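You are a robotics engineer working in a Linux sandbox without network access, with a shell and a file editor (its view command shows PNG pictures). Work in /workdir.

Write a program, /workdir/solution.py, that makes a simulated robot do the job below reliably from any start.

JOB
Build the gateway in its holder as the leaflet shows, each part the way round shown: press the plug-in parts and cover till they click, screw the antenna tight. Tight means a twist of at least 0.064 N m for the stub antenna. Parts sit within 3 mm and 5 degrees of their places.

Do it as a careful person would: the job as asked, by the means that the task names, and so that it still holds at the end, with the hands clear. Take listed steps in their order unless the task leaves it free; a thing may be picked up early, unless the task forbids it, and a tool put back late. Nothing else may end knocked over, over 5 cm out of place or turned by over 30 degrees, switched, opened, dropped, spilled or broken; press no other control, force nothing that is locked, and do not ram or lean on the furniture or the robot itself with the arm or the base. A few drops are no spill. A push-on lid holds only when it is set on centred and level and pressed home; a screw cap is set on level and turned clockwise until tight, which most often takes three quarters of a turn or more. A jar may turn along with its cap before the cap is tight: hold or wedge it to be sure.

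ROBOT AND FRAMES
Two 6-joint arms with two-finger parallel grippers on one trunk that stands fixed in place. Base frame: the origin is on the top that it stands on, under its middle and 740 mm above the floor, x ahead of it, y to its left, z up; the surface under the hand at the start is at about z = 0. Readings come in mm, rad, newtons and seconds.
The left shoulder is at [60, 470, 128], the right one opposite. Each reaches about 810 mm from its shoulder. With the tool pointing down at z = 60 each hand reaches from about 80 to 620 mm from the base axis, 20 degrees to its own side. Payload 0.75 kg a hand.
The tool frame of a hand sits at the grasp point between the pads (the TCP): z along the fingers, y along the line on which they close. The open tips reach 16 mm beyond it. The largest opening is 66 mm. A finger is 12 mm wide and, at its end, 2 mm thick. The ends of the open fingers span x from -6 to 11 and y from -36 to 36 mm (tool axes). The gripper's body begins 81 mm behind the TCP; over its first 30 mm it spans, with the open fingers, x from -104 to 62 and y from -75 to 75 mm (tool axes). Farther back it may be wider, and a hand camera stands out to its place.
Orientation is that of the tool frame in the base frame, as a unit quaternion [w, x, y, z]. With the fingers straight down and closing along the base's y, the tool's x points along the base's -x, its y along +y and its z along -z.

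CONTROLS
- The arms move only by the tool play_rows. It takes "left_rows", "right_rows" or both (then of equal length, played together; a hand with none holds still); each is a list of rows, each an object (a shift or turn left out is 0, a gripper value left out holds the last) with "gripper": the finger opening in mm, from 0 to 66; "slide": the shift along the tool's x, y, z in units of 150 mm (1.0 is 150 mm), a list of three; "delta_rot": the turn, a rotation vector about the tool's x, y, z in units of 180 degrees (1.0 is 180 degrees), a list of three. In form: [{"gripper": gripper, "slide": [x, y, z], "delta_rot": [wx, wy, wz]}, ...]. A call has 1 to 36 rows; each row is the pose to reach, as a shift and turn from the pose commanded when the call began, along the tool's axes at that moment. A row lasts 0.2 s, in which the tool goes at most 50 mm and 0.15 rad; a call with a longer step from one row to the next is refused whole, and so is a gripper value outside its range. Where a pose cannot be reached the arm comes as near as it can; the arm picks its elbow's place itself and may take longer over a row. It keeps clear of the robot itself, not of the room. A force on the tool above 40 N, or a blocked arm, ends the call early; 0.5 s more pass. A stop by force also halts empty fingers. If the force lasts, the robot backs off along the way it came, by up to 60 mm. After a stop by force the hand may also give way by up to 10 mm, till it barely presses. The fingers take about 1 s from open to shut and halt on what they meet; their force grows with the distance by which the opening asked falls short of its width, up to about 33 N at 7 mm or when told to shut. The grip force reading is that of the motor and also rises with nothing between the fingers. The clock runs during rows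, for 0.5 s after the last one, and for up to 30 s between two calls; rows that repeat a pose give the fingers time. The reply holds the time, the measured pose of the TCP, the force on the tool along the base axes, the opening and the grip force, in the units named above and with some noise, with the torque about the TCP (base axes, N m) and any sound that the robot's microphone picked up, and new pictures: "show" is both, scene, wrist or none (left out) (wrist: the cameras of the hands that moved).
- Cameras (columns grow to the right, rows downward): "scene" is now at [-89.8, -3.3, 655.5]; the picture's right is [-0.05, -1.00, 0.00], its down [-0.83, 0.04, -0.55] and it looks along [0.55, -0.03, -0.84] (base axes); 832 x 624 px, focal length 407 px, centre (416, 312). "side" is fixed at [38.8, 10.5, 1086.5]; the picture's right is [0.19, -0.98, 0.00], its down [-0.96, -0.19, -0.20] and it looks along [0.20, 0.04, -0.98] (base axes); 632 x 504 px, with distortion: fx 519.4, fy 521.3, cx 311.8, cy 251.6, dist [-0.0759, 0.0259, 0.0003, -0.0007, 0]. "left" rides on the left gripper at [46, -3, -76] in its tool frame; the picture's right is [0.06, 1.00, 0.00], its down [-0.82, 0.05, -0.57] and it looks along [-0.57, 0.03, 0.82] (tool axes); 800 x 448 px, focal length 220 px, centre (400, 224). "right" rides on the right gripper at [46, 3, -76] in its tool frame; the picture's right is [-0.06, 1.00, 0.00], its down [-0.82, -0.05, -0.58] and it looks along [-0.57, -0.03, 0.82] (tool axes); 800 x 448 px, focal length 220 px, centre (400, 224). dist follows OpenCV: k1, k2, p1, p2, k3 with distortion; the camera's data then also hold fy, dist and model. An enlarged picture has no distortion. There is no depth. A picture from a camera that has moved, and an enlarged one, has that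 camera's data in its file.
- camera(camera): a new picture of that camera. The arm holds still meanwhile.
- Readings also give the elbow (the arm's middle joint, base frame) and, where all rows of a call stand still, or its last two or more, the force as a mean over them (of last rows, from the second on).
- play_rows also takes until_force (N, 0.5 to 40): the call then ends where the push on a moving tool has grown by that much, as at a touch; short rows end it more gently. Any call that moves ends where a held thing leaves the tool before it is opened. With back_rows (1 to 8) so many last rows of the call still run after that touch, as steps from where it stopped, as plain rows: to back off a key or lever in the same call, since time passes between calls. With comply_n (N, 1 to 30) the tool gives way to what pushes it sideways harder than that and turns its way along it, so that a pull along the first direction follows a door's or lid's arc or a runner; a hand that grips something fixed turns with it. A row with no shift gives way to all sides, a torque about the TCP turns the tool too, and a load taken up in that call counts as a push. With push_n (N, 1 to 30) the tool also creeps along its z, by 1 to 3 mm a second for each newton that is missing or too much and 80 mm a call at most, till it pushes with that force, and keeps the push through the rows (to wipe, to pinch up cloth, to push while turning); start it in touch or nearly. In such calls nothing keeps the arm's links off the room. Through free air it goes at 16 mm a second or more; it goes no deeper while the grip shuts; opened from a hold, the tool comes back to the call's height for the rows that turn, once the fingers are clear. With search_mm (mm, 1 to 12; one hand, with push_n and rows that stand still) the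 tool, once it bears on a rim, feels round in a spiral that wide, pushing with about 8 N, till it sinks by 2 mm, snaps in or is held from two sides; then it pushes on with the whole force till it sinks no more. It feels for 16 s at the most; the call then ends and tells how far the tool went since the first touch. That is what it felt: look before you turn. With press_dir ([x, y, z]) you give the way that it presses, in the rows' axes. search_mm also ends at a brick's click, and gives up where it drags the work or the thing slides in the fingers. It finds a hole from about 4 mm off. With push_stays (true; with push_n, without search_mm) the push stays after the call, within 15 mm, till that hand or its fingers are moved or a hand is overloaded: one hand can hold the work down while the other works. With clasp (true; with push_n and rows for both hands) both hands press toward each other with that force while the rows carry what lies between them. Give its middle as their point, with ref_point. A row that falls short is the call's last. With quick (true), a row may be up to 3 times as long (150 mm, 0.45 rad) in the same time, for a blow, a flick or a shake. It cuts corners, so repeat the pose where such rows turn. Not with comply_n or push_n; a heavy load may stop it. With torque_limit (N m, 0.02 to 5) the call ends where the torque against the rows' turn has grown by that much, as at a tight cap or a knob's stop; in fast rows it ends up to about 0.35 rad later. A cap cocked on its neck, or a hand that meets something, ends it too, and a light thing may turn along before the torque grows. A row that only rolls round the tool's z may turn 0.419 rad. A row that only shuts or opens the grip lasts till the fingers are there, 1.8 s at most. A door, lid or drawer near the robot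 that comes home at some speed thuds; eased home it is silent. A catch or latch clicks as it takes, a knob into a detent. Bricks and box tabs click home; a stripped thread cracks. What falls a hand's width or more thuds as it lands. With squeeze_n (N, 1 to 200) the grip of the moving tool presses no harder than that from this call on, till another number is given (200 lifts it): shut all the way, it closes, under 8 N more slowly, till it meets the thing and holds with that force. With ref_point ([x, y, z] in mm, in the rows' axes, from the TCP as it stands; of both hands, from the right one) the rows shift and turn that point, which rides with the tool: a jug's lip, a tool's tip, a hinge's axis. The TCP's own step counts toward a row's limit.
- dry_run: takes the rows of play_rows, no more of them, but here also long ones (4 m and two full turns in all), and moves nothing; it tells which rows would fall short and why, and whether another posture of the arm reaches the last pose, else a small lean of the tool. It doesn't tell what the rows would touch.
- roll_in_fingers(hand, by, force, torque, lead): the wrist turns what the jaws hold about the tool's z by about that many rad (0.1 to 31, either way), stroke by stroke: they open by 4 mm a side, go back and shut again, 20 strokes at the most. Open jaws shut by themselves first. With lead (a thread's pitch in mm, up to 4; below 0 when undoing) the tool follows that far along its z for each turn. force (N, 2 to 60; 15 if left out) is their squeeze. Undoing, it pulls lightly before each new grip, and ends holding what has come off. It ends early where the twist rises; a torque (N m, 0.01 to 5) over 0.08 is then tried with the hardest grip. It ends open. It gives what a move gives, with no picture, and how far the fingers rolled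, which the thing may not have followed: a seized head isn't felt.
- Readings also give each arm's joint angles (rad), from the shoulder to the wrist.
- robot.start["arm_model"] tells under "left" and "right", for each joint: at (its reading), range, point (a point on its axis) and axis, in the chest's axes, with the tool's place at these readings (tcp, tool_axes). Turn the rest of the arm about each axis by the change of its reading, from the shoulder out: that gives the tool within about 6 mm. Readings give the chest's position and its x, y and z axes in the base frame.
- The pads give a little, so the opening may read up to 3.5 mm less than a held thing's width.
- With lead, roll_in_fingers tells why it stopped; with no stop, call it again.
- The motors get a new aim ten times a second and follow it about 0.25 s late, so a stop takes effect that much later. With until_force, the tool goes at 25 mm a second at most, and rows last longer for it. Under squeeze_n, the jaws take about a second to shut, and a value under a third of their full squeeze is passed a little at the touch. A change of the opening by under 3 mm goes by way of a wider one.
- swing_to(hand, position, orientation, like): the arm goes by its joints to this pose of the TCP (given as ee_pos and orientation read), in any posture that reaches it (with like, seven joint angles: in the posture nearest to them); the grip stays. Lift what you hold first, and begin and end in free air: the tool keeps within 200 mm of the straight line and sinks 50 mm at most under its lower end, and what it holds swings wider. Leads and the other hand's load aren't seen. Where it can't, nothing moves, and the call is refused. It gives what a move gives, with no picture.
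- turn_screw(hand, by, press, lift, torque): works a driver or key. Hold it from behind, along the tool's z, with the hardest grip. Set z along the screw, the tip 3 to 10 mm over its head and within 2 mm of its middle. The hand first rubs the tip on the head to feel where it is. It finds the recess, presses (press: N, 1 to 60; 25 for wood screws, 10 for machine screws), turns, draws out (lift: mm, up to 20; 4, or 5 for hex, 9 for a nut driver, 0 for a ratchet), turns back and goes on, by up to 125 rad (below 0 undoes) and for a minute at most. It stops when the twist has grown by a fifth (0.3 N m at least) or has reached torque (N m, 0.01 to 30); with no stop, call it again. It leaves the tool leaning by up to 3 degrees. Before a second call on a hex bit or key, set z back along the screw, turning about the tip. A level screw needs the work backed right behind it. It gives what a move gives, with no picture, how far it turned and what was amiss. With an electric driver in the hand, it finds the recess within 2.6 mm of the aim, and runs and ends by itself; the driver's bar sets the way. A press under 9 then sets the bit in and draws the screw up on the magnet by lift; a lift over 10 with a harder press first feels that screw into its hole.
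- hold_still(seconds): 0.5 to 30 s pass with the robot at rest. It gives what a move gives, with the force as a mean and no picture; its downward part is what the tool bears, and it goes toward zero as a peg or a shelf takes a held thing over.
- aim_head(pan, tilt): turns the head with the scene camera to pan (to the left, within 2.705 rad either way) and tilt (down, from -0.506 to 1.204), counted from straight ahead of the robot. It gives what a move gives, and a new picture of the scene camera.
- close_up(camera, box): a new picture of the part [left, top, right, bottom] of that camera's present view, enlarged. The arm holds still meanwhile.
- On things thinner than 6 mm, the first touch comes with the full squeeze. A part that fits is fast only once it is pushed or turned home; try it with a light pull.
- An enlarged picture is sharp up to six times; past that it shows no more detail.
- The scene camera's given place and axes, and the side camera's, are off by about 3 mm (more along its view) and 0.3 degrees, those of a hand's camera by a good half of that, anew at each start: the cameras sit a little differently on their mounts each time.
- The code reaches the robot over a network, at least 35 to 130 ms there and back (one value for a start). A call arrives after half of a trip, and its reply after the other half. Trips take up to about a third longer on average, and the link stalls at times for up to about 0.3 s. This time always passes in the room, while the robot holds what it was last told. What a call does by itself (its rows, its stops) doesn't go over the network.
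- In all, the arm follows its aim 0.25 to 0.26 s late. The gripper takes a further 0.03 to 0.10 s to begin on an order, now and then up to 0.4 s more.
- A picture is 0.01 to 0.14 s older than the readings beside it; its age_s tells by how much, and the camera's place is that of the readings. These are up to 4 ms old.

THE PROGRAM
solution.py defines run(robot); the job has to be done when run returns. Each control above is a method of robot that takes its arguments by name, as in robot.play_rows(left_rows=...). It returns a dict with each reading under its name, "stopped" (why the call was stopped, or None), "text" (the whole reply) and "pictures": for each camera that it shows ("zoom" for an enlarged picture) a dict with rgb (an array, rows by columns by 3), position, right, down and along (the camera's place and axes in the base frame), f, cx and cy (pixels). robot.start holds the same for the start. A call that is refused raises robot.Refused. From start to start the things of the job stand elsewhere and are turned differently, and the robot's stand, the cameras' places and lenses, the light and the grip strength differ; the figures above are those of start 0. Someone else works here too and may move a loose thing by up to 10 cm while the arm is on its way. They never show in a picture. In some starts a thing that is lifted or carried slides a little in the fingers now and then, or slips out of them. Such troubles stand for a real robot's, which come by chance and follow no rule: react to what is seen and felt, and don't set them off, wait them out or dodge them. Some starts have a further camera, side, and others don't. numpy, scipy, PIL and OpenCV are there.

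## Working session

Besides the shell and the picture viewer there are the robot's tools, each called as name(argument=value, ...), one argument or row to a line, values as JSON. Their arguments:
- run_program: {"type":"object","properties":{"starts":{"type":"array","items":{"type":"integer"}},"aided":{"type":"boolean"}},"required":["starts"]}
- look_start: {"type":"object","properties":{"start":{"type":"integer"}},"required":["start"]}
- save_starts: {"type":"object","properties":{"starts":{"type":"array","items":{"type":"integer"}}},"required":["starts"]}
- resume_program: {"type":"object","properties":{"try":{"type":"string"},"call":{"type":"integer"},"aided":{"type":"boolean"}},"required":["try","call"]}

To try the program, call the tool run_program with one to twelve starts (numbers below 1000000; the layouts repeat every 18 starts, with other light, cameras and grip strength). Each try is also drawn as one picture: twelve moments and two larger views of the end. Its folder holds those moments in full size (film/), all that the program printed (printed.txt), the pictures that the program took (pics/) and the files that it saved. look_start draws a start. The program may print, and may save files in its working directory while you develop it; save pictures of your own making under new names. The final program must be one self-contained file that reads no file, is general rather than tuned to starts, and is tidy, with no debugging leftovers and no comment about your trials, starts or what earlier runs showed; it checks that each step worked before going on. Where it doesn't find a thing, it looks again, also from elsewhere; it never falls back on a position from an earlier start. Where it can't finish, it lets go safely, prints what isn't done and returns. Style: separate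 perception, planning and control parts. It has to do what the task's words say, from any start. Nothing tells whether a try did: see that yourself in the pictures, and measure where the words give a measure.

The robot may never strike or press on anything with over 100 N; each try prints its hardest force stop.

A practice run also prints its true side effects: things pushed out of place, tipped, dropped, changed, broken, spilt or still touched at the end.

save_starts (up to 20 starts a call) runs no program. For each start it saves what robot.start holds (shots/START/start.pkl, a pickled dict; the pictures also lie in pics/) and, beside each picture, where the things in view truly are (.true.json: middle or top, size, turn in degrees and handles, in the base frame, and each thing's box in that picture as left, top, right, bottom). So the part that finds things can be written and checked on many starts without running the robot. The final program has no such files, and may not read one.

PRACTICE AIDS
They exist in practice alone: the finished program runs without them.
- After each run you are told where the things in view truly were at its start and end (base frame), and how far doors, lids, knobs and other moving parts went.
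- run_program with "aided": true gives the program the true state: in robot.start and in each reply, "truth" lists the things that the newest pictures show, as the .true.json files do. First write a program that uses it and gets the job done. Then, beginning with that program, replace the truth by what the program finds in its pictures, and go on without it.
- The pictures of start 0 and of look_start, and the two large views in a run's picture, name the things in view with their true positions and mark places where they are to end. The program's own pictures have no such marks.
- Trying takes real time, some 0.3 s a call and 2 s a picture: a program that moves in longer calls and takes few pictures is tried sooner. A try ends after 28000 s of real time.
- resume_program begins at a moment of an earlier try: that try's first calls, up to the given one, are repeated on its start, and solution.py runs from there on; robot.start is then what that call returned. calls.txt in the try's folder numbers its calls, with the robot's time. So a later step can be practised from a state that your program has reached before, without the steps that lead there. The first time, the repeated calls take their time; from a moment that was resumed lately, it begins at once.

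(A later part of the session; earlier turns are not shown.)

```bash
cd /workdir; ls; ls src dev; wc -l src/*.py; cat src/a_geometry.py src/b_model.py src/c_parts.py
```

```text
__pycache__
dev
pics
runs
shots
solution.py
src
start0
view
dev:
board.pkl
board2.pkl
board3.pkl
dl.py
e1.py
e2.py
e3.py
e4.py
e5.py
e6.py
explib.py
f1.py
f2.py
f3.py
f4.py
f5.py
f6.py
f7.py
f8.py
g1.py
holder.pkl
id.pkl
lib.py
mk.sh
p1.py
plot.py
pm.py
probe.py
sheet.py
t1.py
t10.py
t11.py
t2.py
t3.py
t4.py
t5.py
t6.py
t7.py
t8.py
t9.py
x1.py
x2.py
x3.py

src:
a_geometry.py
b_model.py
c_parts.py
d_fit.py
e_find.py
f_eyes.py
g_plan.py
h_arm.py
i_job.py
   83 src/a_geometry.py
   92 src/b_model.py
  263 src/c_parts.py
  224 src/d_fit.py
  171 src/e_find.py
  140 src/f_eyes.py
  258 src/g_plan.py
  165 src/h_arm.py
  163 src/i_job.py
 1559 total
"""Builds the gateway shown on the leaflet with a two-armed robot.

Parts of this file: geometry, shape models, perception, planning, control, and the job itself.
Lengths are in mm. A pose is a 4 x 4 matrix.
"""
import functools
import itertools
import math
import re

import cv2
import numpy as np
from scipy.spatial.transform import Rotation

# ======================================================================================
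# Geometry
# ======================================================================================

UP = np.array([0.0, 0.0, 1.0])


def turn(vector):
    """Rotation matrix of a rotation vector (rad)."""
    return cv2.Rodrigues(np.asarray(vector, float).reshape(3, 1))[0]


def turn_vector(matrix):
    return Rotation.from_matrix(matrix[:3, :3]).as_rotvec()


def pose(rotation=None, position=(0, 0, 0)):
    result = np.eye(4)
    if rotation is not None:
        result[:3, :3] = rotation[:3, :3]
    result[:3, 3] = position
    return result


def shift(x=0.0, y=0.0, z=0.0):
    return pose(None, (x, y, z))


def about(axis, degrees):
    return pose(turn(np.eye(3)["xyz".index(axis)] * math.radians(degrees)))


def inverse(p):
    return pose(p[:3, :3].T, -p[:3, :3].T @ p[:3, 3])


def apply(p, points):
    return np.asarray(points, float) @ p[:3, :3].T + p[:3, 3]


def difference(a, b):
    """Shift and turn, along the common frame's axes, that lead from pose b to pose a."""
    return np.r_[a[:3, 3] - b[:3, 3], turn_vector(a[:3, :3] @ b[:3, :3].T)]


def nudged(p, step):
    """Pose p after a shift and a turn about its own origin, along the common frame's axes."""
    return pose(turn(step[3:]) @ p[:3, :3], p[:3, 3] + step[:3])


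def apart(a, b):
    """Distance (mm) and angle (degrees) between two poses."""
    step = difference(a, b)
    return float(np.linalg.norm(step[:3])), math.degrees(np.linalg.norm(step[3:]))


def heading(vector):
    return math.degrees(math.atan2(vector[1], vector[0]))


def lean(vector):
    """Angle in degrees between a unit vector and the vertical."""
    return math.degrees(math.acos(np.clip(vector[2], -1, 1)))


def unit(vectors):
    return vectors / np.maximum(np.linalg.norm(vectors, axis=-1, keepdims=True), 1e-9)


# ======================================================================================
# Shape models
# ======================================================================================


def rectangle(x, y, length, width, corner=0.0):
    a, b = length / 2, width / 2
    points = [(a, -b), (a, b), (-a, b), (-a, -b)]
    if corner:
        c = corner
        points = [(a, c - b), (a, b - c), (a - c, b), (c - a, b), (-a, b - c), (-a, c - b), (c - a, -b), (a - c, -b)]
    return np.array(points) + (x, y)


def circle(x, y, diameter, sides=12):
    angles = (np.arange(sides) + 0.5) * 2 * math.pi / sides
    radius = diameter / (1 + math.cos(math.pi / sides))
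    return np.c_[np.cos(angles), np.sin(angles)] * radius + (x, y)


class Solid:
    """A convex body made of stacked rings of corners, each running counter-clockwise.

    trust weighs its edges in a fit; creases tells whether the edges inside its outline show.
    """

    def __init__(self, rings, colour, trust=1.0, creases=True):
        self.rings, self.colour, self.trust, self.creases = rings, colour, trust, creases
        following = np.roll(rings, -1, axis=1)
        sides = unit(np.cross(following[:-1] - rings[:-1], rings[1:] - rings[:-1])).reshape(-1, 3)
        top = unit(np.cross(rings[0, 1] - rings[0, 0], rings[0, 2] - rings[0, 1]))
        self.normals = np.vstack([sides, top, -top])
        anchors = np.vstack([rings[:-1].reshape(-1, 3), rings[-1, 0], rings[0, 0]])
        self.offsets = np.sum(self.normals * anchors, axis=1)
        self.corners = rings.reshape(-1, 3)
        self.flat = np.linalg.norm(rings[-1, 0] - rings[0, 0]) < 0.1
        if self.flat:
            self.edges = np.stack([rings[-1], following[-1]], axis=1)
        else:
            self.edges = np.concatenate([np.stack([rings, following], axis=2).reshape(-1, 2, 3),
                                         np.stack([rings[:-1], rings[1:]], axis=2).reshape(-1, 2, 3)])


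class Model:
    """A thing as a set of coloured solids."""

    def __init__(self):
        self.solids = []

    def stack(self, levels, colour, place=np.eye(4), **options):
        rings = np.array([np.c_[outline, np.full(len(outline), z)] for outline, z in levels])
        self.solids.append(Solid(apply(place, rings), colour, **options))

    def prism(self, outline, bottom, top, colour, **options):
        self.stack([(outline, bottom), (outline, top)], colour, **options)

    def block(self, x, y, length, width, bottom, top, colour, bevel=0.0, **options):
        if not bevel:
            self.prism(rectangle(x, y, length, width), bottom, top, colour, **options)
            return
        outer = rectangle(x, y, length, width, bevel)
        inner = rectangle(x, y, length - 2 * bevel, width - 2 * bevel, bevel / 3)
        self.stack([(inner, bottom), (outer, bottom + bevel), (outer, top - bevel), (inner, top)], colour, **options)

    def mark(self, outline, z, colour, layer=1, **options):
        self.prism(outline, z, z + 0.01 * layer, colour, **options)

    def rim(self, x, y, length, width, wall, bottom, top, colour, chamfer=0.0, **options):
        """Four walls round an opening of the given length and width, chamfered on the inside."""
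        levels = [(wall, bottom), (wall, top)]
        if chamfer:
            levels = [(wall, bottom), (wall, top - chamfer), (wall - chamfer, top)]
        for side in (-1, 1):
            self.stack([(rectangle(x + side * (length / 2 + wall - thick / 2), y, thick, width + 2 * wall), z)
                        for thick, z in levels], colour, **options)
            self.stack([(rectangle(x, y + side * (width / 2 + wall - thick / 2), length + 2 * wall, thick), z)
                        for thick, z in levels], colour, **options)

    def add(self, other, place, trust=1.0):
        self.solids += [Solid(apply(place, s.rings), s.colour, s.trust * trust, s.creases) for s in other.solids]

    @property
    def corners(self):
        return np.vstack([solid.corners for solid in self.solids])

    def skin(self, spacing):
        """Points spread over the model's edges."""
        ends = np.concatenate([solid.edges for solid in self.solids if not solid.flat])
        points = np.vstack([np.linspace(a, b, int(np.linalg.norm(b - a) / spacing) + 2) for a, b in ends])
        return points[np.unique(np.round(points / spacing * 2), axis=0, return_index=True)[1]]


# ======================================================================================
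# The kit and the robot's own shape. A part's origin is the middle of its underside.
# ======================================================================================

TABLE, MAT = (105, 126, 148), (190, 148, 148)
BLACK, CHARCOAL, SLATE, GREY, LIGHT = (42, 44, 50), (68, 68, 72), (94, 96, 98), (143, 142, 138), (192, 191, 187)
WHITE, GOLD, COPPER, RED = (229, 226, 217), (225, 195, 115), (215, 145, 85), (190, 76, 71)
YELLOW, ORANGE, PURPLE = (231, 191, 63), (220, 125, 64), (119, 87, 163)
GREEN, BLUE, PALE_GREEN = (90, 158, 95), (95, 143, 210), (104, 183, 116)

ON_FRONT, ALONG_X = about("x", 90), about("y", 90)
LEDGE, BOARD_LEVEL, PCB = 15.0, 17.0, 1.6
RADIO_AT, INPUT_AT, RELAYS_AT, CELL_AT = (-47, -3.5), (47, -3.5), ((-8, 29), (28, 29)), (-45, 29)
SIGNAL_AT, POWER_AT, POST_AT = (-40, -31), (30, -31), (61, 32)
FINGERTIP = np.array([3.3, 0.0, 16.0])


def holder_model():
    """The holder with the housing in it."""
    m = Model()
    m.block(0, 0, 206, 130, 0, 8, GREY, bevel=0.7, creases=False)
    for a, b in itertools.product((-1, 1), repeat=2):
        m.block(a * 84.45, b * 39.45, 7.7, 27.7, 8, 13.4, WHITE, bevel=0.5, creases=False)
        m.block(a * 69.9, b * 49.5, 19.4, 7.7, 8, 13.4, WHITE, bevel=0.5, creases=False)
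        m.prism(circle(a * 96.7, b * 57.8, 8.5), 8, 8.6, (105, 105, 102), creases=False, trust=0.4)
    m.block(0, 0, 160, 90, 8, 11, SLATE, creases=False)
    m.rim(0, 0, 148.4, 78.5, 5.8, 11, LEDGE, SLATE)
    m.rim(0, 0, 148.4, 78.5, 2.2, LEDGE, 19.4, SLATE)
    m.block(0, -46.1, 15.7, 2, 8, 11.7, RED, creases=False)
    for x, y in ((-68, 33), (66, -32), (68, 33), (-66, -32)):
        m.prism(circle(x, y, 7.2), 11, BOARD_LEVEL, SLATE)
    for x, y in ((-68, 33), (66, -32)):
        m.stack([(circle(x, y, 3.7), BOARD_LEVEL), (circle(x, y, 3.7), 19), (circle(x, y, 1.5), 24)], GREY,
                creases=False)
    return m


def board_model():
    m, floor = Model(), PCB + 0.1
    m.block(0.1, 0, 146, 76.2, 0, PCB, (72, 125, 90), trust=0.5, creases=False)
    for (x, y), pad in ((RADIO_AT, PALE_GREEN), (INPUT_AT, BLUE)):
        m.rim(x, y, 46.1, 32.1, 2.0, PCB, 3.9, BLACK, chamfer=1.3)
        m.mark(rectangle(x, y, 46.1, 32.1), floor, pad, trust=0)
        m.mark(rectangle(x + 19.65, y, 5.3, 19.35), floor, WHITE, 2)
        for i, side in itertools.product(range(6), (-1, 1)):
            m.mark(circle(x + (i - 2.5) * 5.71, y + side * 8, 2.45, 8), floor, GOLD, 2)
    for x, y in RELAYS_AT:
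        m.rim(x, y, 20.1, 13.1, 2.0, PCB, 3.9, BLACK, chamfer=1.1)
        m.mark(rectangle(x, y, 20.1, 13.1), floor, CHARCOAL, trust=0)
        for a, b in itertools.product((-1, 1), repeat=2):
            m.mark(circle(x + a * 6, y + b * 2.87, 2.45, 8), floor, GOLD, 2)
    x, y = CELL_AT
    m.rim(x, y, 25.1, 14.5, 2.1, PCB, 4.1, BLACK, chamfer=1.1)
    m.mark(rectangle(x, y, 25.1, 14.5), floor, CHARCOAL, trust=0)
    m.mark(rectangle(x + 8.5, y, 8.1, 14.2), floor, RED, 2)
    for a, b in itertools.product((-1, 1), repeat=2):
        m.block(x + a * 9.5, y + b * 8, 3.6, 0.8, 4.1, 11, None, trust=0)
    for (x, y), ways, colour in ((SIGNAL_AT, 4, GREEN), (POWER_AT, 3, ORANGE)):
        m.rim(x, y, 5.1 * ways + 0.6, 11.6, 1.65, PCB, 7.25, colour, chamfer=1.4)
        m.mark(rectangle(x, y, 5.1 * ways + 0.6, 11.6), floor, colour, trust=0)
        for i in range(ways):
            m.mark(circle(x + (i - (ways - 1) / 2) * 5.08, y, 2.45, 8), floor, (185, 160, 85), 2)
    m.block(0, -3, 22.1, 27.9, PCB, 20.1, (62, 62, 66), bevel=0.85, creases=False)
    for x, y in ((-67.6, 32.9), (65.8, -31.8)):
        m.mark(circle(x, y, 4.1), PCB, None, trust=0.5)
    m.stack([(circle(*POST_AT, diameter), z) for diameter, z in ((5.9, PCB), (5.9, 29), (3, 32))], (150, 125, 50),
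            creases=False, trust=0.3)
    return m


def module_model(circuit, label):
    m = Model()
    m.block(0, 0, 46, 32, 0, 7.15, BLACK, bevel=0.85, creases=False)
    m.mark(rectangle(0, 0, 43, 29), 7.15, circuit, trust=0.3)
    m.block(-7.8, 0, 24.9, 22.45, 7.15, 14.2, (115, 125, 140), creases=False, trust=0.1)
    m.mark(rectangle(-7.8, 0, 24.9, 22.45), 14.2, (170, 172, 178), trust=0.3)
    m.mark(rectangle(-7.8, 0, 23.6, 21.1), 14.2, label, 2)
    m.block(17.4, 0, 7.7, 20.25, 7.15, 14.2, LIGHT, creases=False, trust=0.1)
    m.mark(rectangle(17.4, 0, 7.7, 20.25), 14.2, LIGHT)
    m.mark(rectangle(17.4, 0, 5.57, 18.1), 14.2, (48, 48, 50), 2)
    return m


def relay_model():
    m = Model()
    m.block(0, 0, 20, 12.9, 0, 16, YELLOW, bevel=0.4)
    for side in (-1, 1):
        m.mark(rectangle(side * 7.1, 0, 2, 8.15), 16, (48, 44, 42))
    return m


def cell_model():
    m = Model()
    m.prism(circle(-7.25, 0, 14.5, 24), -12.5, 5.35, PURPLE, place=ALONG_X)
    m.prism(circle(-7.25, 0, 14.5, 24), 5.35, 11.35, RED, place=ALONG_X)
    return m


def cover_model():
    m = Model()
    m.block(0, 0, 160, 45, 0, 38, LIGHT)
    m.block(0, -33.75, 160, 22.5, 0, 12.7, LIGHT)
    m.block(0, 33.75, 160, 22.5, 0, 23.85, LIGHT)
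    m.mark(rectangle(0, 0, 144.8, 30), 38, (55, 60, 72))
    m.mark(rectangle(*SIGNAL_AT, 22.6, 13.2), 12.7, (55, 65, 75))
    m.mark(rectangle(*POWER_AT, 17.5, 13.2), 12.7, (55, 65, 75))
    m.mark(circle(*POST_AT, 8.7), 23.85, (45, 45, 52))
    return m


def terminal_model(ways, colour):
    m = Model()
    m.block(0, 0, 5.08 * ways - 0.2, 10.9, 0, 24.9, colour, bevel=0.45)
    for i in range(ways):
        x = (i - (ways - 1) / 2) * 5.08
        m.mark(circle(x, 0, 3.6), 24.9, None)
        for face in (ON_FRONT, about("z", 180) @ ON_FRONT):
            m.mark(rectangle(x, 16.6, 3.05, 4.05), 5.45, BLACK, place=face)
    return m


def antenna_model():
    m = Model()
    m.prism(circle(0, 0, 11.6, 20), 0, 9.6, COPPER, creases=False)
    m.stack([(circle(0, 0, diameter, 20), z) for diameter, z in ((11.9, 9.6), (11.4, 50), (9.5, 56.1), (4, 58))],
            (62, 60, 68), creases=False)
    return m


def leaflet_model():
    m = Model()
    m.stack([(rectangle(0, -95.5, 420, 2), 0), (rectangle(0, 38, 420, 2), 265)], WHITE, creases=False)
    return m


def leaflet_bulk():
    m = Model()
    m.stack([(rectangle(0, -10, 425, 213), 0), (rectangle(0, 28, 425, 22), 265)], None)
    return m


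def finger_model(gap):
    """Both fingers in the tool's frame."""
    m, colour = Model(), (40, 41, 48)
    knuckle = np.array([(19.2, -38.8), (-20.7, -38.8), (-26.8, -55.8), (18.7, -59), (25.6, -54.8), (27.1, -50.8),
                        (26.1, -46.3)])
    for side in (-1, 1):
        def section(back, front, inner, outer):
            return rectangle((back + front) / 2, side * (gap + inner + outer) / 2, front - back, outer - inner)

        m.stack([(section(-20.7, 19.2, 5.8, 25.1), -38.8), (section(-1.5, 8.4, -0.15, 1.4), 15.9)], colour,
                creases=False)
        near, far = sorted((-side * (gap / 2 + 6.5), -side * (gap / 2 + 25.2)))
        m.prism(knuckle, near, far, colour, trust=0, place=ON_FRONT)
        m.prism(section(-22.3, 18.7, 8, 25.2), -97, -58, colour, trust=0)
    return m


def gripper_model():
    """The gripper's rail, its two cameras and the wrist, in the tool's frame."""
    m = Model()
    m.block(0, 0, 60, 150, -115, -81, None)
    m.block(-64, 0, 80, 50, -150, -81, None)
    m.block(45, 0, 34, 30, -105, -64, None)
    m.block(0, 0, 80, 80, -240, -115, None)
    return m


def stand_model(shoulders, head):
    """The mast that leans back to the head, and the feet of the arms."""
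    m = Model()
    m.prism(circle(0, 0, 105), 0, 10, BLACK)
    m.stack([(circle(0, 0, 64), 0), (circle(head[0] - 45, head[1], 44), head[2] - 60)], BLACK)
    for x, y, z in shoulders:
        m.prism(circle(x, y, 225, 8), 0, 22, BLACK)
        m.prism(circle(x, y, 150), 22, z + 30, BLACK)
    return m


class Kind:
    """What is known of one sort of thing.

    areas: how many square mm of which colours a view from above shows of it.
    rests: the turns in which it may lie, the usual one first. period: the turn after which it looks the same.
    axis: the number of the axis about which it is round, if any.
    holds: where the fingertips go, along which of its axes they close, and its width there.
    entry: the height above its seat at which it meets its guides. force: the hardest push to seat it (N).
    """

    def __init__(self, name, model, areas, rests=(), period=360, axis=None, holds=(), entry=0.0, force=0.0, bulk=None):
        self.name, self.model, self.areas, self.period, self.axis = name, model, areas, period, axis
        self.rests = [np.eye(4)] + list(rests)
        self.holds, self.entry, self.force, self.bulk = holds, entry, force, bulk or model
        self.corners = model.corners
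        low, high = self.corners.min(0), self.corners.max(0)
        self.middle, self.size = (low + high) / 2, high - low
        self.span = float(np.linalg.norm(self.size))
        self.small = self.span < 80

    def resting(self, rest, yaw, position):
        """Its pose with the middle over a position and the lowest corner at that position's height."""
        turned = about("z", yaw) @ rest
        middle = apply(turned, self.middle)
        return shift(*(position - np.r_[middle[:2], apply(turned, self.corners)[:, 2].min()])) @ turned

    def turned(self, axis, degrees):
        """A turn about one of its axes through its middle."""
        return shift(*self.middle) @ about(axis, degrees) @ shift(*-self.middle)

    def tidied(self, place):
        """The same pose, with a round thing rolled so that its z (or else its x) points as far up as it can."""
        if self.axis is None:
            return place
        raised = 2 if self.axis == 0 else 0
        rolls = [place @ self.turned("xyz"[self.axis], degrees) for degrees in range(0, 360, 2)]
        return max(rolls, key=lambda rolled: rolled[2, raised]) if abs(place[2, self.axis]) < 0.8 else place

    def lowest(self, place):
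        return float(apply(place, self.corners)[:, 2].min())


TOPPLED = (about("x", 90), about("y", 90), about("x", 180))
LEAFLET = Kind("leaflet", leaflet_model(), {LIGHT: 60000}, bulk=leaflet_bulk())
HOLDER = Kind("holder", holder_model(), {LIGHT: 9000, SLATE: 9000})
BOARD = Kind("main board", board_model(), {GREEN: 3500, BLUE: 700},
             holds=[((0, -3, 9), "y", 28), ((0, -3, 9), "x", 22)], entry=7, force=12)
INPUT = Kind("input module", module_model((44, 63, 101), BLUE), {BLUE: 400}, TOPPLED,
             holds=[((-6, 0, 10), "y", 22.5)], entry=2.4, force=32)
RADIO = Kind("radio module", module_model((44, 80, 61), PALE_GREEN), {GREEN: 600}, TOPPLED,
             holds=[((-6, 0, 10), "y", 22.5)], entry=2.4, force=32)
RELAY = Kind("relay", relay_model(), {YELLOW: 300}, TOPPLED, period=180,
             holds=[((0, 0, 7), "x", 20), ((0, 0, 7), "y", 13)], entry=2.4, force=32)
CELL = Kind("backup cell", cell_model(), {PURPLE: 200}, (about("y", 90), about("y", -90)), axis=0,
            holds=[((0, 0, 5.5), "y", 14.5)], entry=9.5, force=32)
COVER = Kind("cover", cover_model(), {LIGHT: 9000, BLACK: 2000},
             holds=[((0, 0, 27.5), "y", 45)], entry=8.5, force=36)
SIGNAL = Kind("signal terminal", terminal_model(4, GREEN), {GREEN: 350}, TOPPLED, period=180,
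              holds=[((0, 0, 16), "x", 20.2), ((0, 0, 16), "y", 11)], entry=11.1, force=32)
POWER = Kind("power terminal", terminal_model(3, ORANGE), {ORANGE: 250}, TOPPLED, period=180,
             holds=[((0, 0, 16), "x", 15.1), ((0, 0, 16), "y", 11)], entry=11.1, force=32)
ANTENNA = Kind("stub antenna", antenna_model(), {BLACK: 450}, (about("y", 90),), axis=2,
               holds=[((0, 0, 32), "y", 11.7)], entry=7)


def on_board(spot, z=PCB):
    return shift(*spot, BOARD_LEVEL + z)


# The leaflet's steps in their order, each with the part's seat in the holder's frame.
STEPS = [(BOARD, shift(z=BOARD_LEVEL)), (INPUT, on_board(INPUT_AT)), (RADIO, on_board(RADIO_AT)),
         (RELAY, on_board(RELAYS_AT[0])), (RELAY, on_board(RELAYS_AT[1])), (CELL, on_board(CELL_AT)),
         (COVER, shift(z=LEDGE)), (SIGNAL, on_board(SIGNAL_AT)), (POWER, on_board(POWER_AT)),
         (ANTENNA, on_board(POST_AT, 24))]
ANTENNA_TORQUE = 0.064


class Thing:
    """One thing of the job, its seat, and where it was last seen (None while it is lost)."""

    def __init__(self, kind, seat=None):
        self.kind, self.seat, self.pose, self.fitted = kind, seat, None, False
```

```bash
cd /workdir; cat src/g_plan.py src/h_arm.py
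```

```text
# ======================================================================================
# Planning: reach, clearance, grips and routes
# ======================================================================================

FAR = 30.0
LOOK_BACK = {True: 40.0, False: 60.0}
HOVER = 28.0
STEEPEST = 56.0


class Chain:
    """An arm's kinematics. The joints are waist, shoulder and elbow, and the wrist's twist, pitch and roll."""

    LOW, HIGH = np.array([-2.4, -1.0, 0.36, -1.7, 0.25, -2.93]), np.array([2.4, 1.35, 2.75, 1.7, 2.1, 2.93])

    def __init__(self, description, chest):
        points = np.vstack([np.array(description["point"], float)[[1, 3, 5]], description["tcp"]])
        self.base = chest @ shift(*points[0])
        self.upper, self.fore, self.hand = (float(length) for length in np.linalg.norm(np.diff(points, axis=0), axis=1))
        self.shoulder, self.to_base = self.base[:3, 3], inverse(self.base)

    def tool_at(self, joints):
        waist, shoulder, elbow, twist, pitch, roll = np.degrees(joints)
        return (self.base @ about("z", waist) @ about("y", shoulder) @ shift(z=self.upper) @ about("y", elbow)
                @ shift(z=self.fore) @ about("z", twist) @ about("y", pitch) @ about("z", roll) @ shift(z=self.hand))

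    def joints_for(self, tool):
        """The joints for a pose; for one beyond reach, those of the stretched arm."""
        local = self.to_base @ tool
        x, y, z = local[:3, 3] - self.hand * local[:3, 2]
        waist, out = math.atan2(y, x), math.hypot(x, y)
        cosine = (out ** 2 + z ** 2 - self.upper ** 2 - self.fore ** 2) / (2 * self.upper * self.fore)
        elbow = math.acos(max(-1.0, min(cosine, 1.0)))
        shoulder = math.atan2(out, z) - math.atan2(self.fore * math.sin(elbow), self.upper + self.fore * math.cos(elbow))
        rest = (turn((0, 0, waist)) @ turn((0, shoulder + elbow, 0))).T @ local[:3, :3]
        return np.array([waist, shoulder, elbow, math.atan2(rest[1, 2], rest[0, 2]),
                         math.acos(max(-1.0, min(rest[2, 2], 1.0))), math.atan2(rest[2, 1], -rest[2, 0])])

    def strain(self, joints):
        """A cost that grows near the limits of the joints and is infinite beyond them."""
        spare = np.minimum(joints - self.LOW, self.HIGH - joints)
        return math.inf if spare.min() < 0 else float(np.sum(np.maximum(1 - spare / 0.4, 0) ** 2) * 3)


class Bulk:
    """A model's solids and points on their edges, for measuring clearance."""

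    def __init__(self, model, spacing):
        solids = [solid for solid in model.solids if not solid.flat]
        self.normals = np.vstack([solid.normals for solid in solids])
        self.offsets = np.concatenate([solid.offsets for solid in solids])
        self.firsts = np.cumsum([0] + [len(solid.offsets) for solid in solids[:-1]])
        self.points = model.skin(spacing)
        self.low, self.high = self.points.min(0) - FAR, self.points.max(0) + FAR

    def distance(self, points):
        near = points[np.all((points > self.low) & (points < self.high), axis=1)]
        if not len(near):
            return FAR
        return min(FAR, float(np.maximum.reduceat(near @ self.normals.T - self.offsets, self.firsts, axis=1).min()))

    def clearance(self, other, other_in_self):
        return min(self.distance(apply(other_in_self, other.points)),
                   other.distance(apply(inverse(other_in_self), self.points)))


@functools.lru_cache(maxsize=None)
def bulk_of(kind):
    return Bulk(kind.bulk, 3.0 if kind.small else 20.0 if kind is LEAFLET else 6.0)


@functools.lru_cache(maxsize=None)
def finger_bulk(gap):
    return Bulk(finger_model(gap), 4.0)


GRIPPER_BULK = Bulk(gripper_model(), 14.0)


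class Room:
    """All that a hand has to keep clear of."""

    def __init__(self, stand, things, without=None, offset=np.eye(4)):
        self.obstacles = [(stand, inverse(offset))] + [(bulk_of(thing.kind), inverse(offset @ thing.pose))
                                                       for thing in things
                                                       if thing.pose is not None and thing is not without]

    def clearance(self, bulk, place, floor=0.0):
        points = apply(place, bulk.points)
        nearest = float(points[:, 2].min()) - floor
        for obstacle, to_obstacle in self.obstacles:
            nearest = min(nearest, obstacle.clearance(bulk, to_obstacle @ place))
        return min(nearest, FAR)

    def crowding(self, tool, gap, floor=0.0):
        """A cost that grows as a hand comes near things and is infinite where it would touch them."""
        fingers = self.clearance(finger_bulk(round(gap)), tool, floor)
        body = self.clearance(GRIPPER_BULK, tool, floor + 3)
        if fingers < 0.3 or body < 4:
            return math.inf
        return 4 * max(1 - fingers / 4, 0) ** 2 + 6 * max(1 - body / 22, 0) ** 2


class Grip:
    """One way to hold a part: the tool's pose in the part's frame."""

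    def __init__(self, tool, width, cost):
        self.tool, self.width, self.cost = tool, width, cost


@functools.lru_cache(maxsize=None)
def grips_of(kind):
    grips, over = [], about("y", 180)
    for rank, (centre, axis, width) in enumerate(kind.holds):
        if kind is ANTENNA:
            return [Grip(shift(*centre) @ about("z", yaw) @ over @ about("y", tilt) @ shift(z=-FINGERTIP[2]), width,
                         abs(tilt) / 30) for yaw in range(0, 360, 30) for tilt in (0, -30, 30, -45, 45, -90, 90)]
        tilts = range(-180, 180, 10) if kind.small else range(-30, 31, 10)
        for flip, tilt in itertools.product((0, 180), tilts):
            corner = 5 * abs(math.sin(math.radians(tilt))) * (abs(tilt) <= 60)
            tool = (shift(*centre) @ shift(z=corner) @ about("z", flip + (90 if axis == "x" else 0)) @ over
                    @ about("y", tilt) @ shift(*-FINGERTIP))
            grips.append(Grip(tool, width, 0.5 * rank + min(abs(tilt), 60) ** 2 / 800))
    return grips


class Move:
    """How one arm takes a part from where it lies to its seat, or else to a better place on the table."""

    def __init__(self, arm, grip, target, final, cost):
        self.arm, self.grip, self.target, self.final, self.cost = arm, grip, target, final, cost
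        self.opening = grip.width + 6


def look_pose(kind, grasp):
    return grasp @ shift(z=-LOOK_BACK[kind.small])


class Planner:
    """Chooses the arm, the grip and, where no single move will do, a place to set the part down between."""

    def __init__(self, arms, stand, things):
        self.arms, self.stand, self.things = arms, Bulk(stand, 15.0), things

    def room(self, without=None, offset=np.eye(4)):
        return Room(self.stand, self.things, without, offset)

    def reach(self, arm, grip, kind, place):
        """The cost of holding a part at a pose and above it, leaving aside what is in the way."""
        tool = place @ grip.tool
        slant = lean(-tool[:3, 2])
        if slant > STEEPEST or abs(tool[2, 1]) > 0.55:
            return math.inf
        poses = (tool, look_pose(kind, tool), shift(z=kind.entry + HOVER) @ tool)
        return max(arm.chain.strain(arm.aim(p)) for p in poses) + slant ** 2 / 1500

    def ways(self, kind, places, room, spare, usable=lambda grip: True):
        """All moves that can hold a part at one of these poses, by (arm, grip)."""
        moves = {}
        for arm, grip, place in itertools.product(self.arms, filter(usable, grips_of(kind)), places):
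            cost = self.reach(arm, grip, kind, place)
            if cost < math.inf:
                tool, floor = place @ grip.tool, min(kind.lowest(place), 6.0)
                cost += max(room.crowding(p, grip.width + spare, floor) for p in (tool, tool @ shift(z=-20)))
            if cost < math.inf and ((arm, grip) not in moves or cost < moves[arm, grip].cost):
                moves[arm, grip] = Move(arm, grip, place, True, cost)
        return moves

    def plan(self, part, seat, bare, near=None, offset=np.eye(4)):
        """The next move for a part, or None. near is an arm that had best stay as it stands."""
        kind, room = part.kind, self.room(part)
        source_room = self.room(part, offset)
        picks = self.ways(kind, [part.pose], source_room, 6)
        for move in picks.values():
            move.cost += move.grip.cost
            if near is not None:
                move.cost += 4 if move.arm is not near else min(apart(part.pose @ move.grip.tool, near.tool)[1] / 12, 4)
        seats = [seat @ about("z", yaw) for yaw in range(0, 360, 30 if kind is ANTENNA else kind.period)]
        fits = self.ways(kind, seats, room, 4, lambda grip: kind is not ANTENNA or grip.cost == 0)
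        moves = [Move(*key, fits[key].target, True, picks[key].cost + fits[key].cost) for key in picks if key in fits]
        if picks and min((move.cost for move in moves), default=math.inf) > 9:
            moves += self.detours(part, picks, fits, room, bare, needed=not moves)
        if not moves:
            return None
        move = min(moves, key=lambda m: m.cost)
        grasp, floor = part.pose @ move.grip.tool, min(kind.lowest(part.pose), 6.0)
        for spare in (16, 12, 9):
            if source_room.clearance(finger_bulk(round(move.grip.width + spare)), grasp, floor - 5) > 4:
                move.opening = move.grip.width + spare
                break
        return move

    def detours(self, part, picks, fits, room, bare, needed):
        """Moves that stand a part where it can be taken up in a better grip, or else lay it on its side."""
        kind = part.kind
        for rest in kind.rests[:3 if needed else 1]:
            legs = [sorted((m for m in picks.values() if lean(-(rest @ m.grip.tool)[:3, 2]) <= STEEPEST),
                           key=lambda m: m.cost)[:12]]
            if rest is kind.rests[0]:
                legs.append(sorted(fits.values(), key=lambda m: m.cost + m.grip.cost)[:8])
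            spots = [np.array([x, y, 0.0]) for x in range(70, 500, 35) for y in range(-420, 421, 35)]
            spots = [spot for spot in spots if all(any(200 < np.linalg.norm((spot - m.arm.chain.shoulder)[:2]) < 570
                                                       for m in leg) for leg in legs)]
            spots = [spot for spot in spots if bare(spot, 0.5 * kind.span + 14)]
            options = []
            for spot, yaw in itertools.product(spots[::len(spots) // 24 + 1], range(0, 360, 30)):
                place = kind.resting(rest, yaw, spot)
                best = [min(((m.cost + self.reach(m.arm, m.grip, kind, place), m) for m in leg), key=lambda c: c[0])
                        for leg in legs]
                options.append((sum(cost for cost, _ in best), place, [move for _, move in best]))
            found = []
            for cost, place, moves in sorted(options, key=lambda option: option[0])[:80]:
                if cost < math.inf:
                    cost += sum(room.crowding(place @ m.grip.tool, m.grip.width + 14) for m in moves)
                    cost += 4 * (1 - room.clearance(bulk_of(kind), place, -FAR) / FAR)
                if cost < math.inf:
                    found.append(Move(moves[0].arm, moves[0].grip, place, False, cost + 6))
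            if found:
                return found
        return []

    def route(self, arm, tool, gap, part=None, in_tool=None):
        """Joint waypoints from where an arm is to a pose, clear of everything, or None."""
        room, start, end = self.room(part), arm.joints, arm.aim(tool)
        bulks = [(finger_bulk(round(gap)), np.eye(4)), (GRIPPER_BULK, np.eye(4))]
        bulks += [] if part is None else [(bulk_of(part.kind), in_tool)]
        best, best_spare = None, -math.inf
        for height, radius in ((0, 700), (110, 700), (130, 470), (180, 470), (130, 370), (220, 330), (330, 300)):
            waypoints = [start, self.drawn_in(arm, start, height, radius), self.drawn_in(arm, end, height, radius), end]
            poses = [arm.chain.tool_at(joints + arm.offsets) for a, b in zip(waypoints, waypoints[1:])
                     for joints in np.linspace(a, b, int(np.abs(b - a) @ (500, 500, 400, 120, 120, 80) / 25) + 2)[1:]]
            spare = math.inf
            for place in poses:
                wanted = min(22, 2 + 0.35 * min(apart(place, arm.tool)[0], apart(place, tool)[0]))
                spare = min([spare] + [room.clearance(bulk, place @ inner, 6.0) - wanted for bulk, inner in bulks])
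                if spare < best_spare:
                    break
            if spare >= 0:
                return waypoints[1:]
            if spare > best_spare:
                best, best_spare = waypoints[1:], spare
        return best if best_spare > -14 else None

    @staticmethod
    def drawn_in(arm, joints, height, radius):
        """Joints that lift the tool to a height and bring it within a radius of the shoulder and within reach."""
        tool = arm.chain.tool_at(joints + arm.offsets)
        outward = (tool[:3, 3] - arm.chain.shoulder) * (1, 1, 0)
        distance = np.linalg.norm(outward)
        if tool[2, 3] >= height and distance <= radius:
            return joints
        for inward in np.arange(max(distance - radius, 0), distance - 150, 12):
            drawn = arm.aim(shift(*(UP * max(height - tool[2, 3], 0) - unit(outward) * inward)) @ tool)
            if arm.chain.strain(drawn) < math.inf and np.abs(drawn - joints).max() < 1.8:
                return drawn
        return joints


# ======================================================================================
# Control
# ======================================================================================


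class Setback(Exception):
    """A step did not work out; the job goes on from a safe state."""


def eased(start, end, shares):
    return [start + (end - start) * share for share in shares]


class Arm:
    """One arm with soft joints.

    Its readings differ from the truth by small joint offsets, which the hand's camera measures. Each joint also
    trails its command by an amount that depends on the way it last moved.
    """

    BACK_OFF = np.array([4, 4, 5, 4, 4, 6]) / 1000
    OVERRUN = np.array([0.5, 1.5, 0.8, 1.2, 1.2, 3]) / 1000

    def __init__(self, robot, side):
        self.robot, self.side = robot, side
        chest = pose(np.array(robot.start["chest axes"], float).T, robot.start["chest position"])
        self.chain = Chain(robot.start["arm_model"][side], chest)
        self.offsets, self.calibrated = np.zeros(6), False
        self.sense, self.trims = np.ones(6), np.zeros((2, 6))
        self.note(robot.start)
        self.command, self.goal, self.in_step = self.joints, self.joints, False

    def note(self, reply):
        w, x, y, z = reply[self.side + "_orientation"]
        self.reading = pose(Rotation.from_quat([x, y, z, w]).as_matrix(), reply[self.side + "_ee_pos"])
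        self.joints = self.chain.joints_for(self.reading)
        self.gap, self.force = float(reply[self.side + "_finger_gap"]), np.array(reply[self.side + "_wrist_force"])
        self.reply = reply

    @property
    def tool(self):
        """The true pose of the tool."""
        return self.chain.tool_at(self.joints + self.offsets)

    def aim(self, tool):
        """The joint readings at which the tool truly has this pose."""
        return self.chain.joints_for(tool) - self.offsets

    def calibrate(self, tool):
        """Takes this for the tool's present true pose."""
        self.offsets = (self.chain.joints_for(tool) - self.joints + math.pi) % (2 * math.pi) - math.pi
        self.calibrated = True

    def lead(self, joints, sense):
        """How far the command must lie beyond joints that arrive in the given senses."""
        radius = np.linalg.norm((self.chain.tool_at(joints)[:3, 3] - self.chain.shoulder)[:2])
        return np.where(sense > 0, np.array([6, -2, 0, 2.5, 3, 5]) / 1000 + self.trims[1],
                        np.array([-6, -0.068 * radius, -21, -2.5, -3, -5]) / 1000 + self.trims[0])

    def play(self, commands, gap=None, quick=False, **options):
        """Sends joint commands as rows, with more rows between those that lie too far apart."""
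        longest, widest = (130, 0.42) if quick else (45, 0.14)
        rows, last = [], self.command
        for command in commands:
            distance, angle = apart(self.chain.tool_at(last), self.chain.tool_at(command))
            rows += list(np.linspace(last, command, int(max(distance / longest, math.radians(angle) / widest)) + 2)[1:])
            last = command
        for first in range(0, len(rows), 36):
            origin = inverse(self.chain.tool_at(self.command))
            steps = [origin @ self.chain.tool_at(command) for command in rows[first:first + 36]]
            steps = [{"slide": (step[:3, 3] / 150).tolist(), "delta_rot": (turn_vector(step) / math.pi).tolist(),
                      **({} if gap is None else {"gripper": float(np.clip(gap, 0, 66))})} for step in steps]
            self.note(self.robot.play_rows(**{self.side + "_rows": steps}, **({"quick": True} if quick else {}), **options))
            self.command = rows[first:first + 36][-1]
            if self.reply["stopped"] or "out of reach" in self.reply["text"]:
                self.lose_step()
                raise Setback(f"the {self.side} arm was stopped: {self.reply['stopped'] or 'out of reach'}")

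    def lose_step(self):
        """After the robot has moved by itself, its command is only roughly known."""
        self.goal, self.in_step = self.joints, False
        self.command = self.joints + self.slack()

    def slack(self):
        """The lead at which no joint is pushed either way."""
        return (self.lead(self.joints, np.ones(6)) + self.lead(self.joints, -np.ones(6))) / 2

    def get_in_step(self):
        """Gives an absolute command, so that the rows' origin is known exactly. The hand must be in free air."""
        if not self.in_step:
            command = self.joints + self.slack()
            place = self.chain.tool_at(command)
            x, y, z, w = Rotation.from_matrix(place[:3, :3]).as_quat()
            self.note(self.robot.swing_to(hand=self.side, position=place[:3, 3].tolist(), orientation=[w, x, y, z],
                                          like=self.reply[self.side + "_joint angles"]))
            self.command, self.goal, self.in_step = command, self.joints, True

    def commands_along(self, path):
        """Commands that take the joints along a path in which each keeps to one sense."""
        change = path[-1] - self.goal
        self.sense, self.goal = np.where(np.abs(change) > 0.0015, np.sign(change), self.sense), path[-1]
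        return [joints + self.lead(joints, self.sense) for joints in path]

    def travel(self, waypoints, gap=None, stride=55.0):
        """Goes quickly by way of joint waypoints, starting and ending gently."""
        self.get_in_step()
        corners = np.array([self.goal] + list(waypoints))
        lengths = np.abs(np.diff(corners, axis=0)) * (500, 450, 350, 200, 220, 160)
        marks = np.r_[0, np.cumsum(np.linalg.norm(lengths, axis=1) + 1e-6)]
        shares = np.linspace(0, 1, int(marks[-1] / stride) + 4)[1:]
        shares = (shares + shares ** 2 * (3 - 2 * shares)) / 2
        path = np.array([np.interp(shares * marks[-1], marks, column) for column in corners.T]).T
        commands = [command for joints in path for command in self.commands_along([joints])]
        self.play(commands + commands[-1:], gap, quick=True)

    def line(self, tool, stride):
        """Joints along the straight line from the last goal to a pose."""
        start = self.chain.tool_at(self.goal + self.offsets)
        step = difference(tool, start)
        count = int(max(np.linalg.norm(step[:3]) / stride, np.linalg.norm(step[3:]) / 0.1)) + 1
        path = [self.aim(nudged(start, step * share)) for share in np.linspace(0, 1, count + 1)[1:]]
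        if np.abs(np.diff([self.goal] + path, axis=0)).max() > 0.6 or path[-1][2] + self.offsets[2] < 0.05:
            raise Setback(f"the {self.side} arm cannot reach that far")
        return path

    def glide(self, tool, gap=None, stride=12.0):
        commands = self.commands_along(self.line(tool, stride))
        self.play(commands[:-1] + eased(([self.command] + commands)[-2], commands[-1], (0.6, 0.88, 1)), gap)

    def settle(self, tool, onward, tolerance, gap=None):
        """Comes to rest exactly at a pose, with every joint arriving in the sense in which it is to go on."""
        goal = self.aim(tool)
        sense = np.where(self.aim(shift(*onward) @ tool) >= goal, 1.0, -1.0)
        if apart(tool, self.tool)[0] > 6 or gap is not None:
            self.glide(self.chain.tool_at(goal - sense * self.BACK_OFF + self.offsets), gap)
        for _ in range(5):
            left, engaged = (goal - self.joints) * sense, self.sense == sense
            if engaged.all() and self.miss(tool) < tolerance:
                break
            final = np.where(engaged, self.command + sense * left * np.where(left > 0, 0.9, 1), goal + self.lead(goal, sense))
            play = self.lead(goal, sense) - self.lead(goal, -sense)
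            again = left < np.where(engaged, -self.OVERRUN, 0.001)
            back = np.where(again, final - play - sense * self.BACK_OFF, self.command)
            final = np.where(again | (left > 0), final, self.command)
            rows = eased(self.command, back, (0.6, 0.85, 0.96, 1)) if again.any() else []
            fine = np.abs(final - back).max() < 0.006
            self.sense = sense
            self.play(rows + eased(back, final, (0.5, 0.85, 1) if fine else (0.5, 0.72, 0.85, 0.93, 0.98, 1)))
        self.goal, side = goal, ((sense > 0).astype(int), np.arange(6))
        self.trims[side] = np.clip(self.trims[side] + self.command - self.joints - self.lead(goal, sense), -0.015, 0.015)

    def miss(self, tool):
        """How far the fingertips are from where this pose has them; along the tool it counts less."""
        step = difference(self.tool @ shift(*FINGERTIP), tool @ shift(*FINGERTIP))
        return float(np.linalg.norm(step * (1, 1, 0.5, 25, 25, 25)))

    def set_gap(self, gap):
        self.play([self.command], gap)

    def relax(self):
        """Stops pushing on whatever the hand touches."""
        self.goal = self.joints
        self.play([self.joints + self.slack()] * 2)
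```

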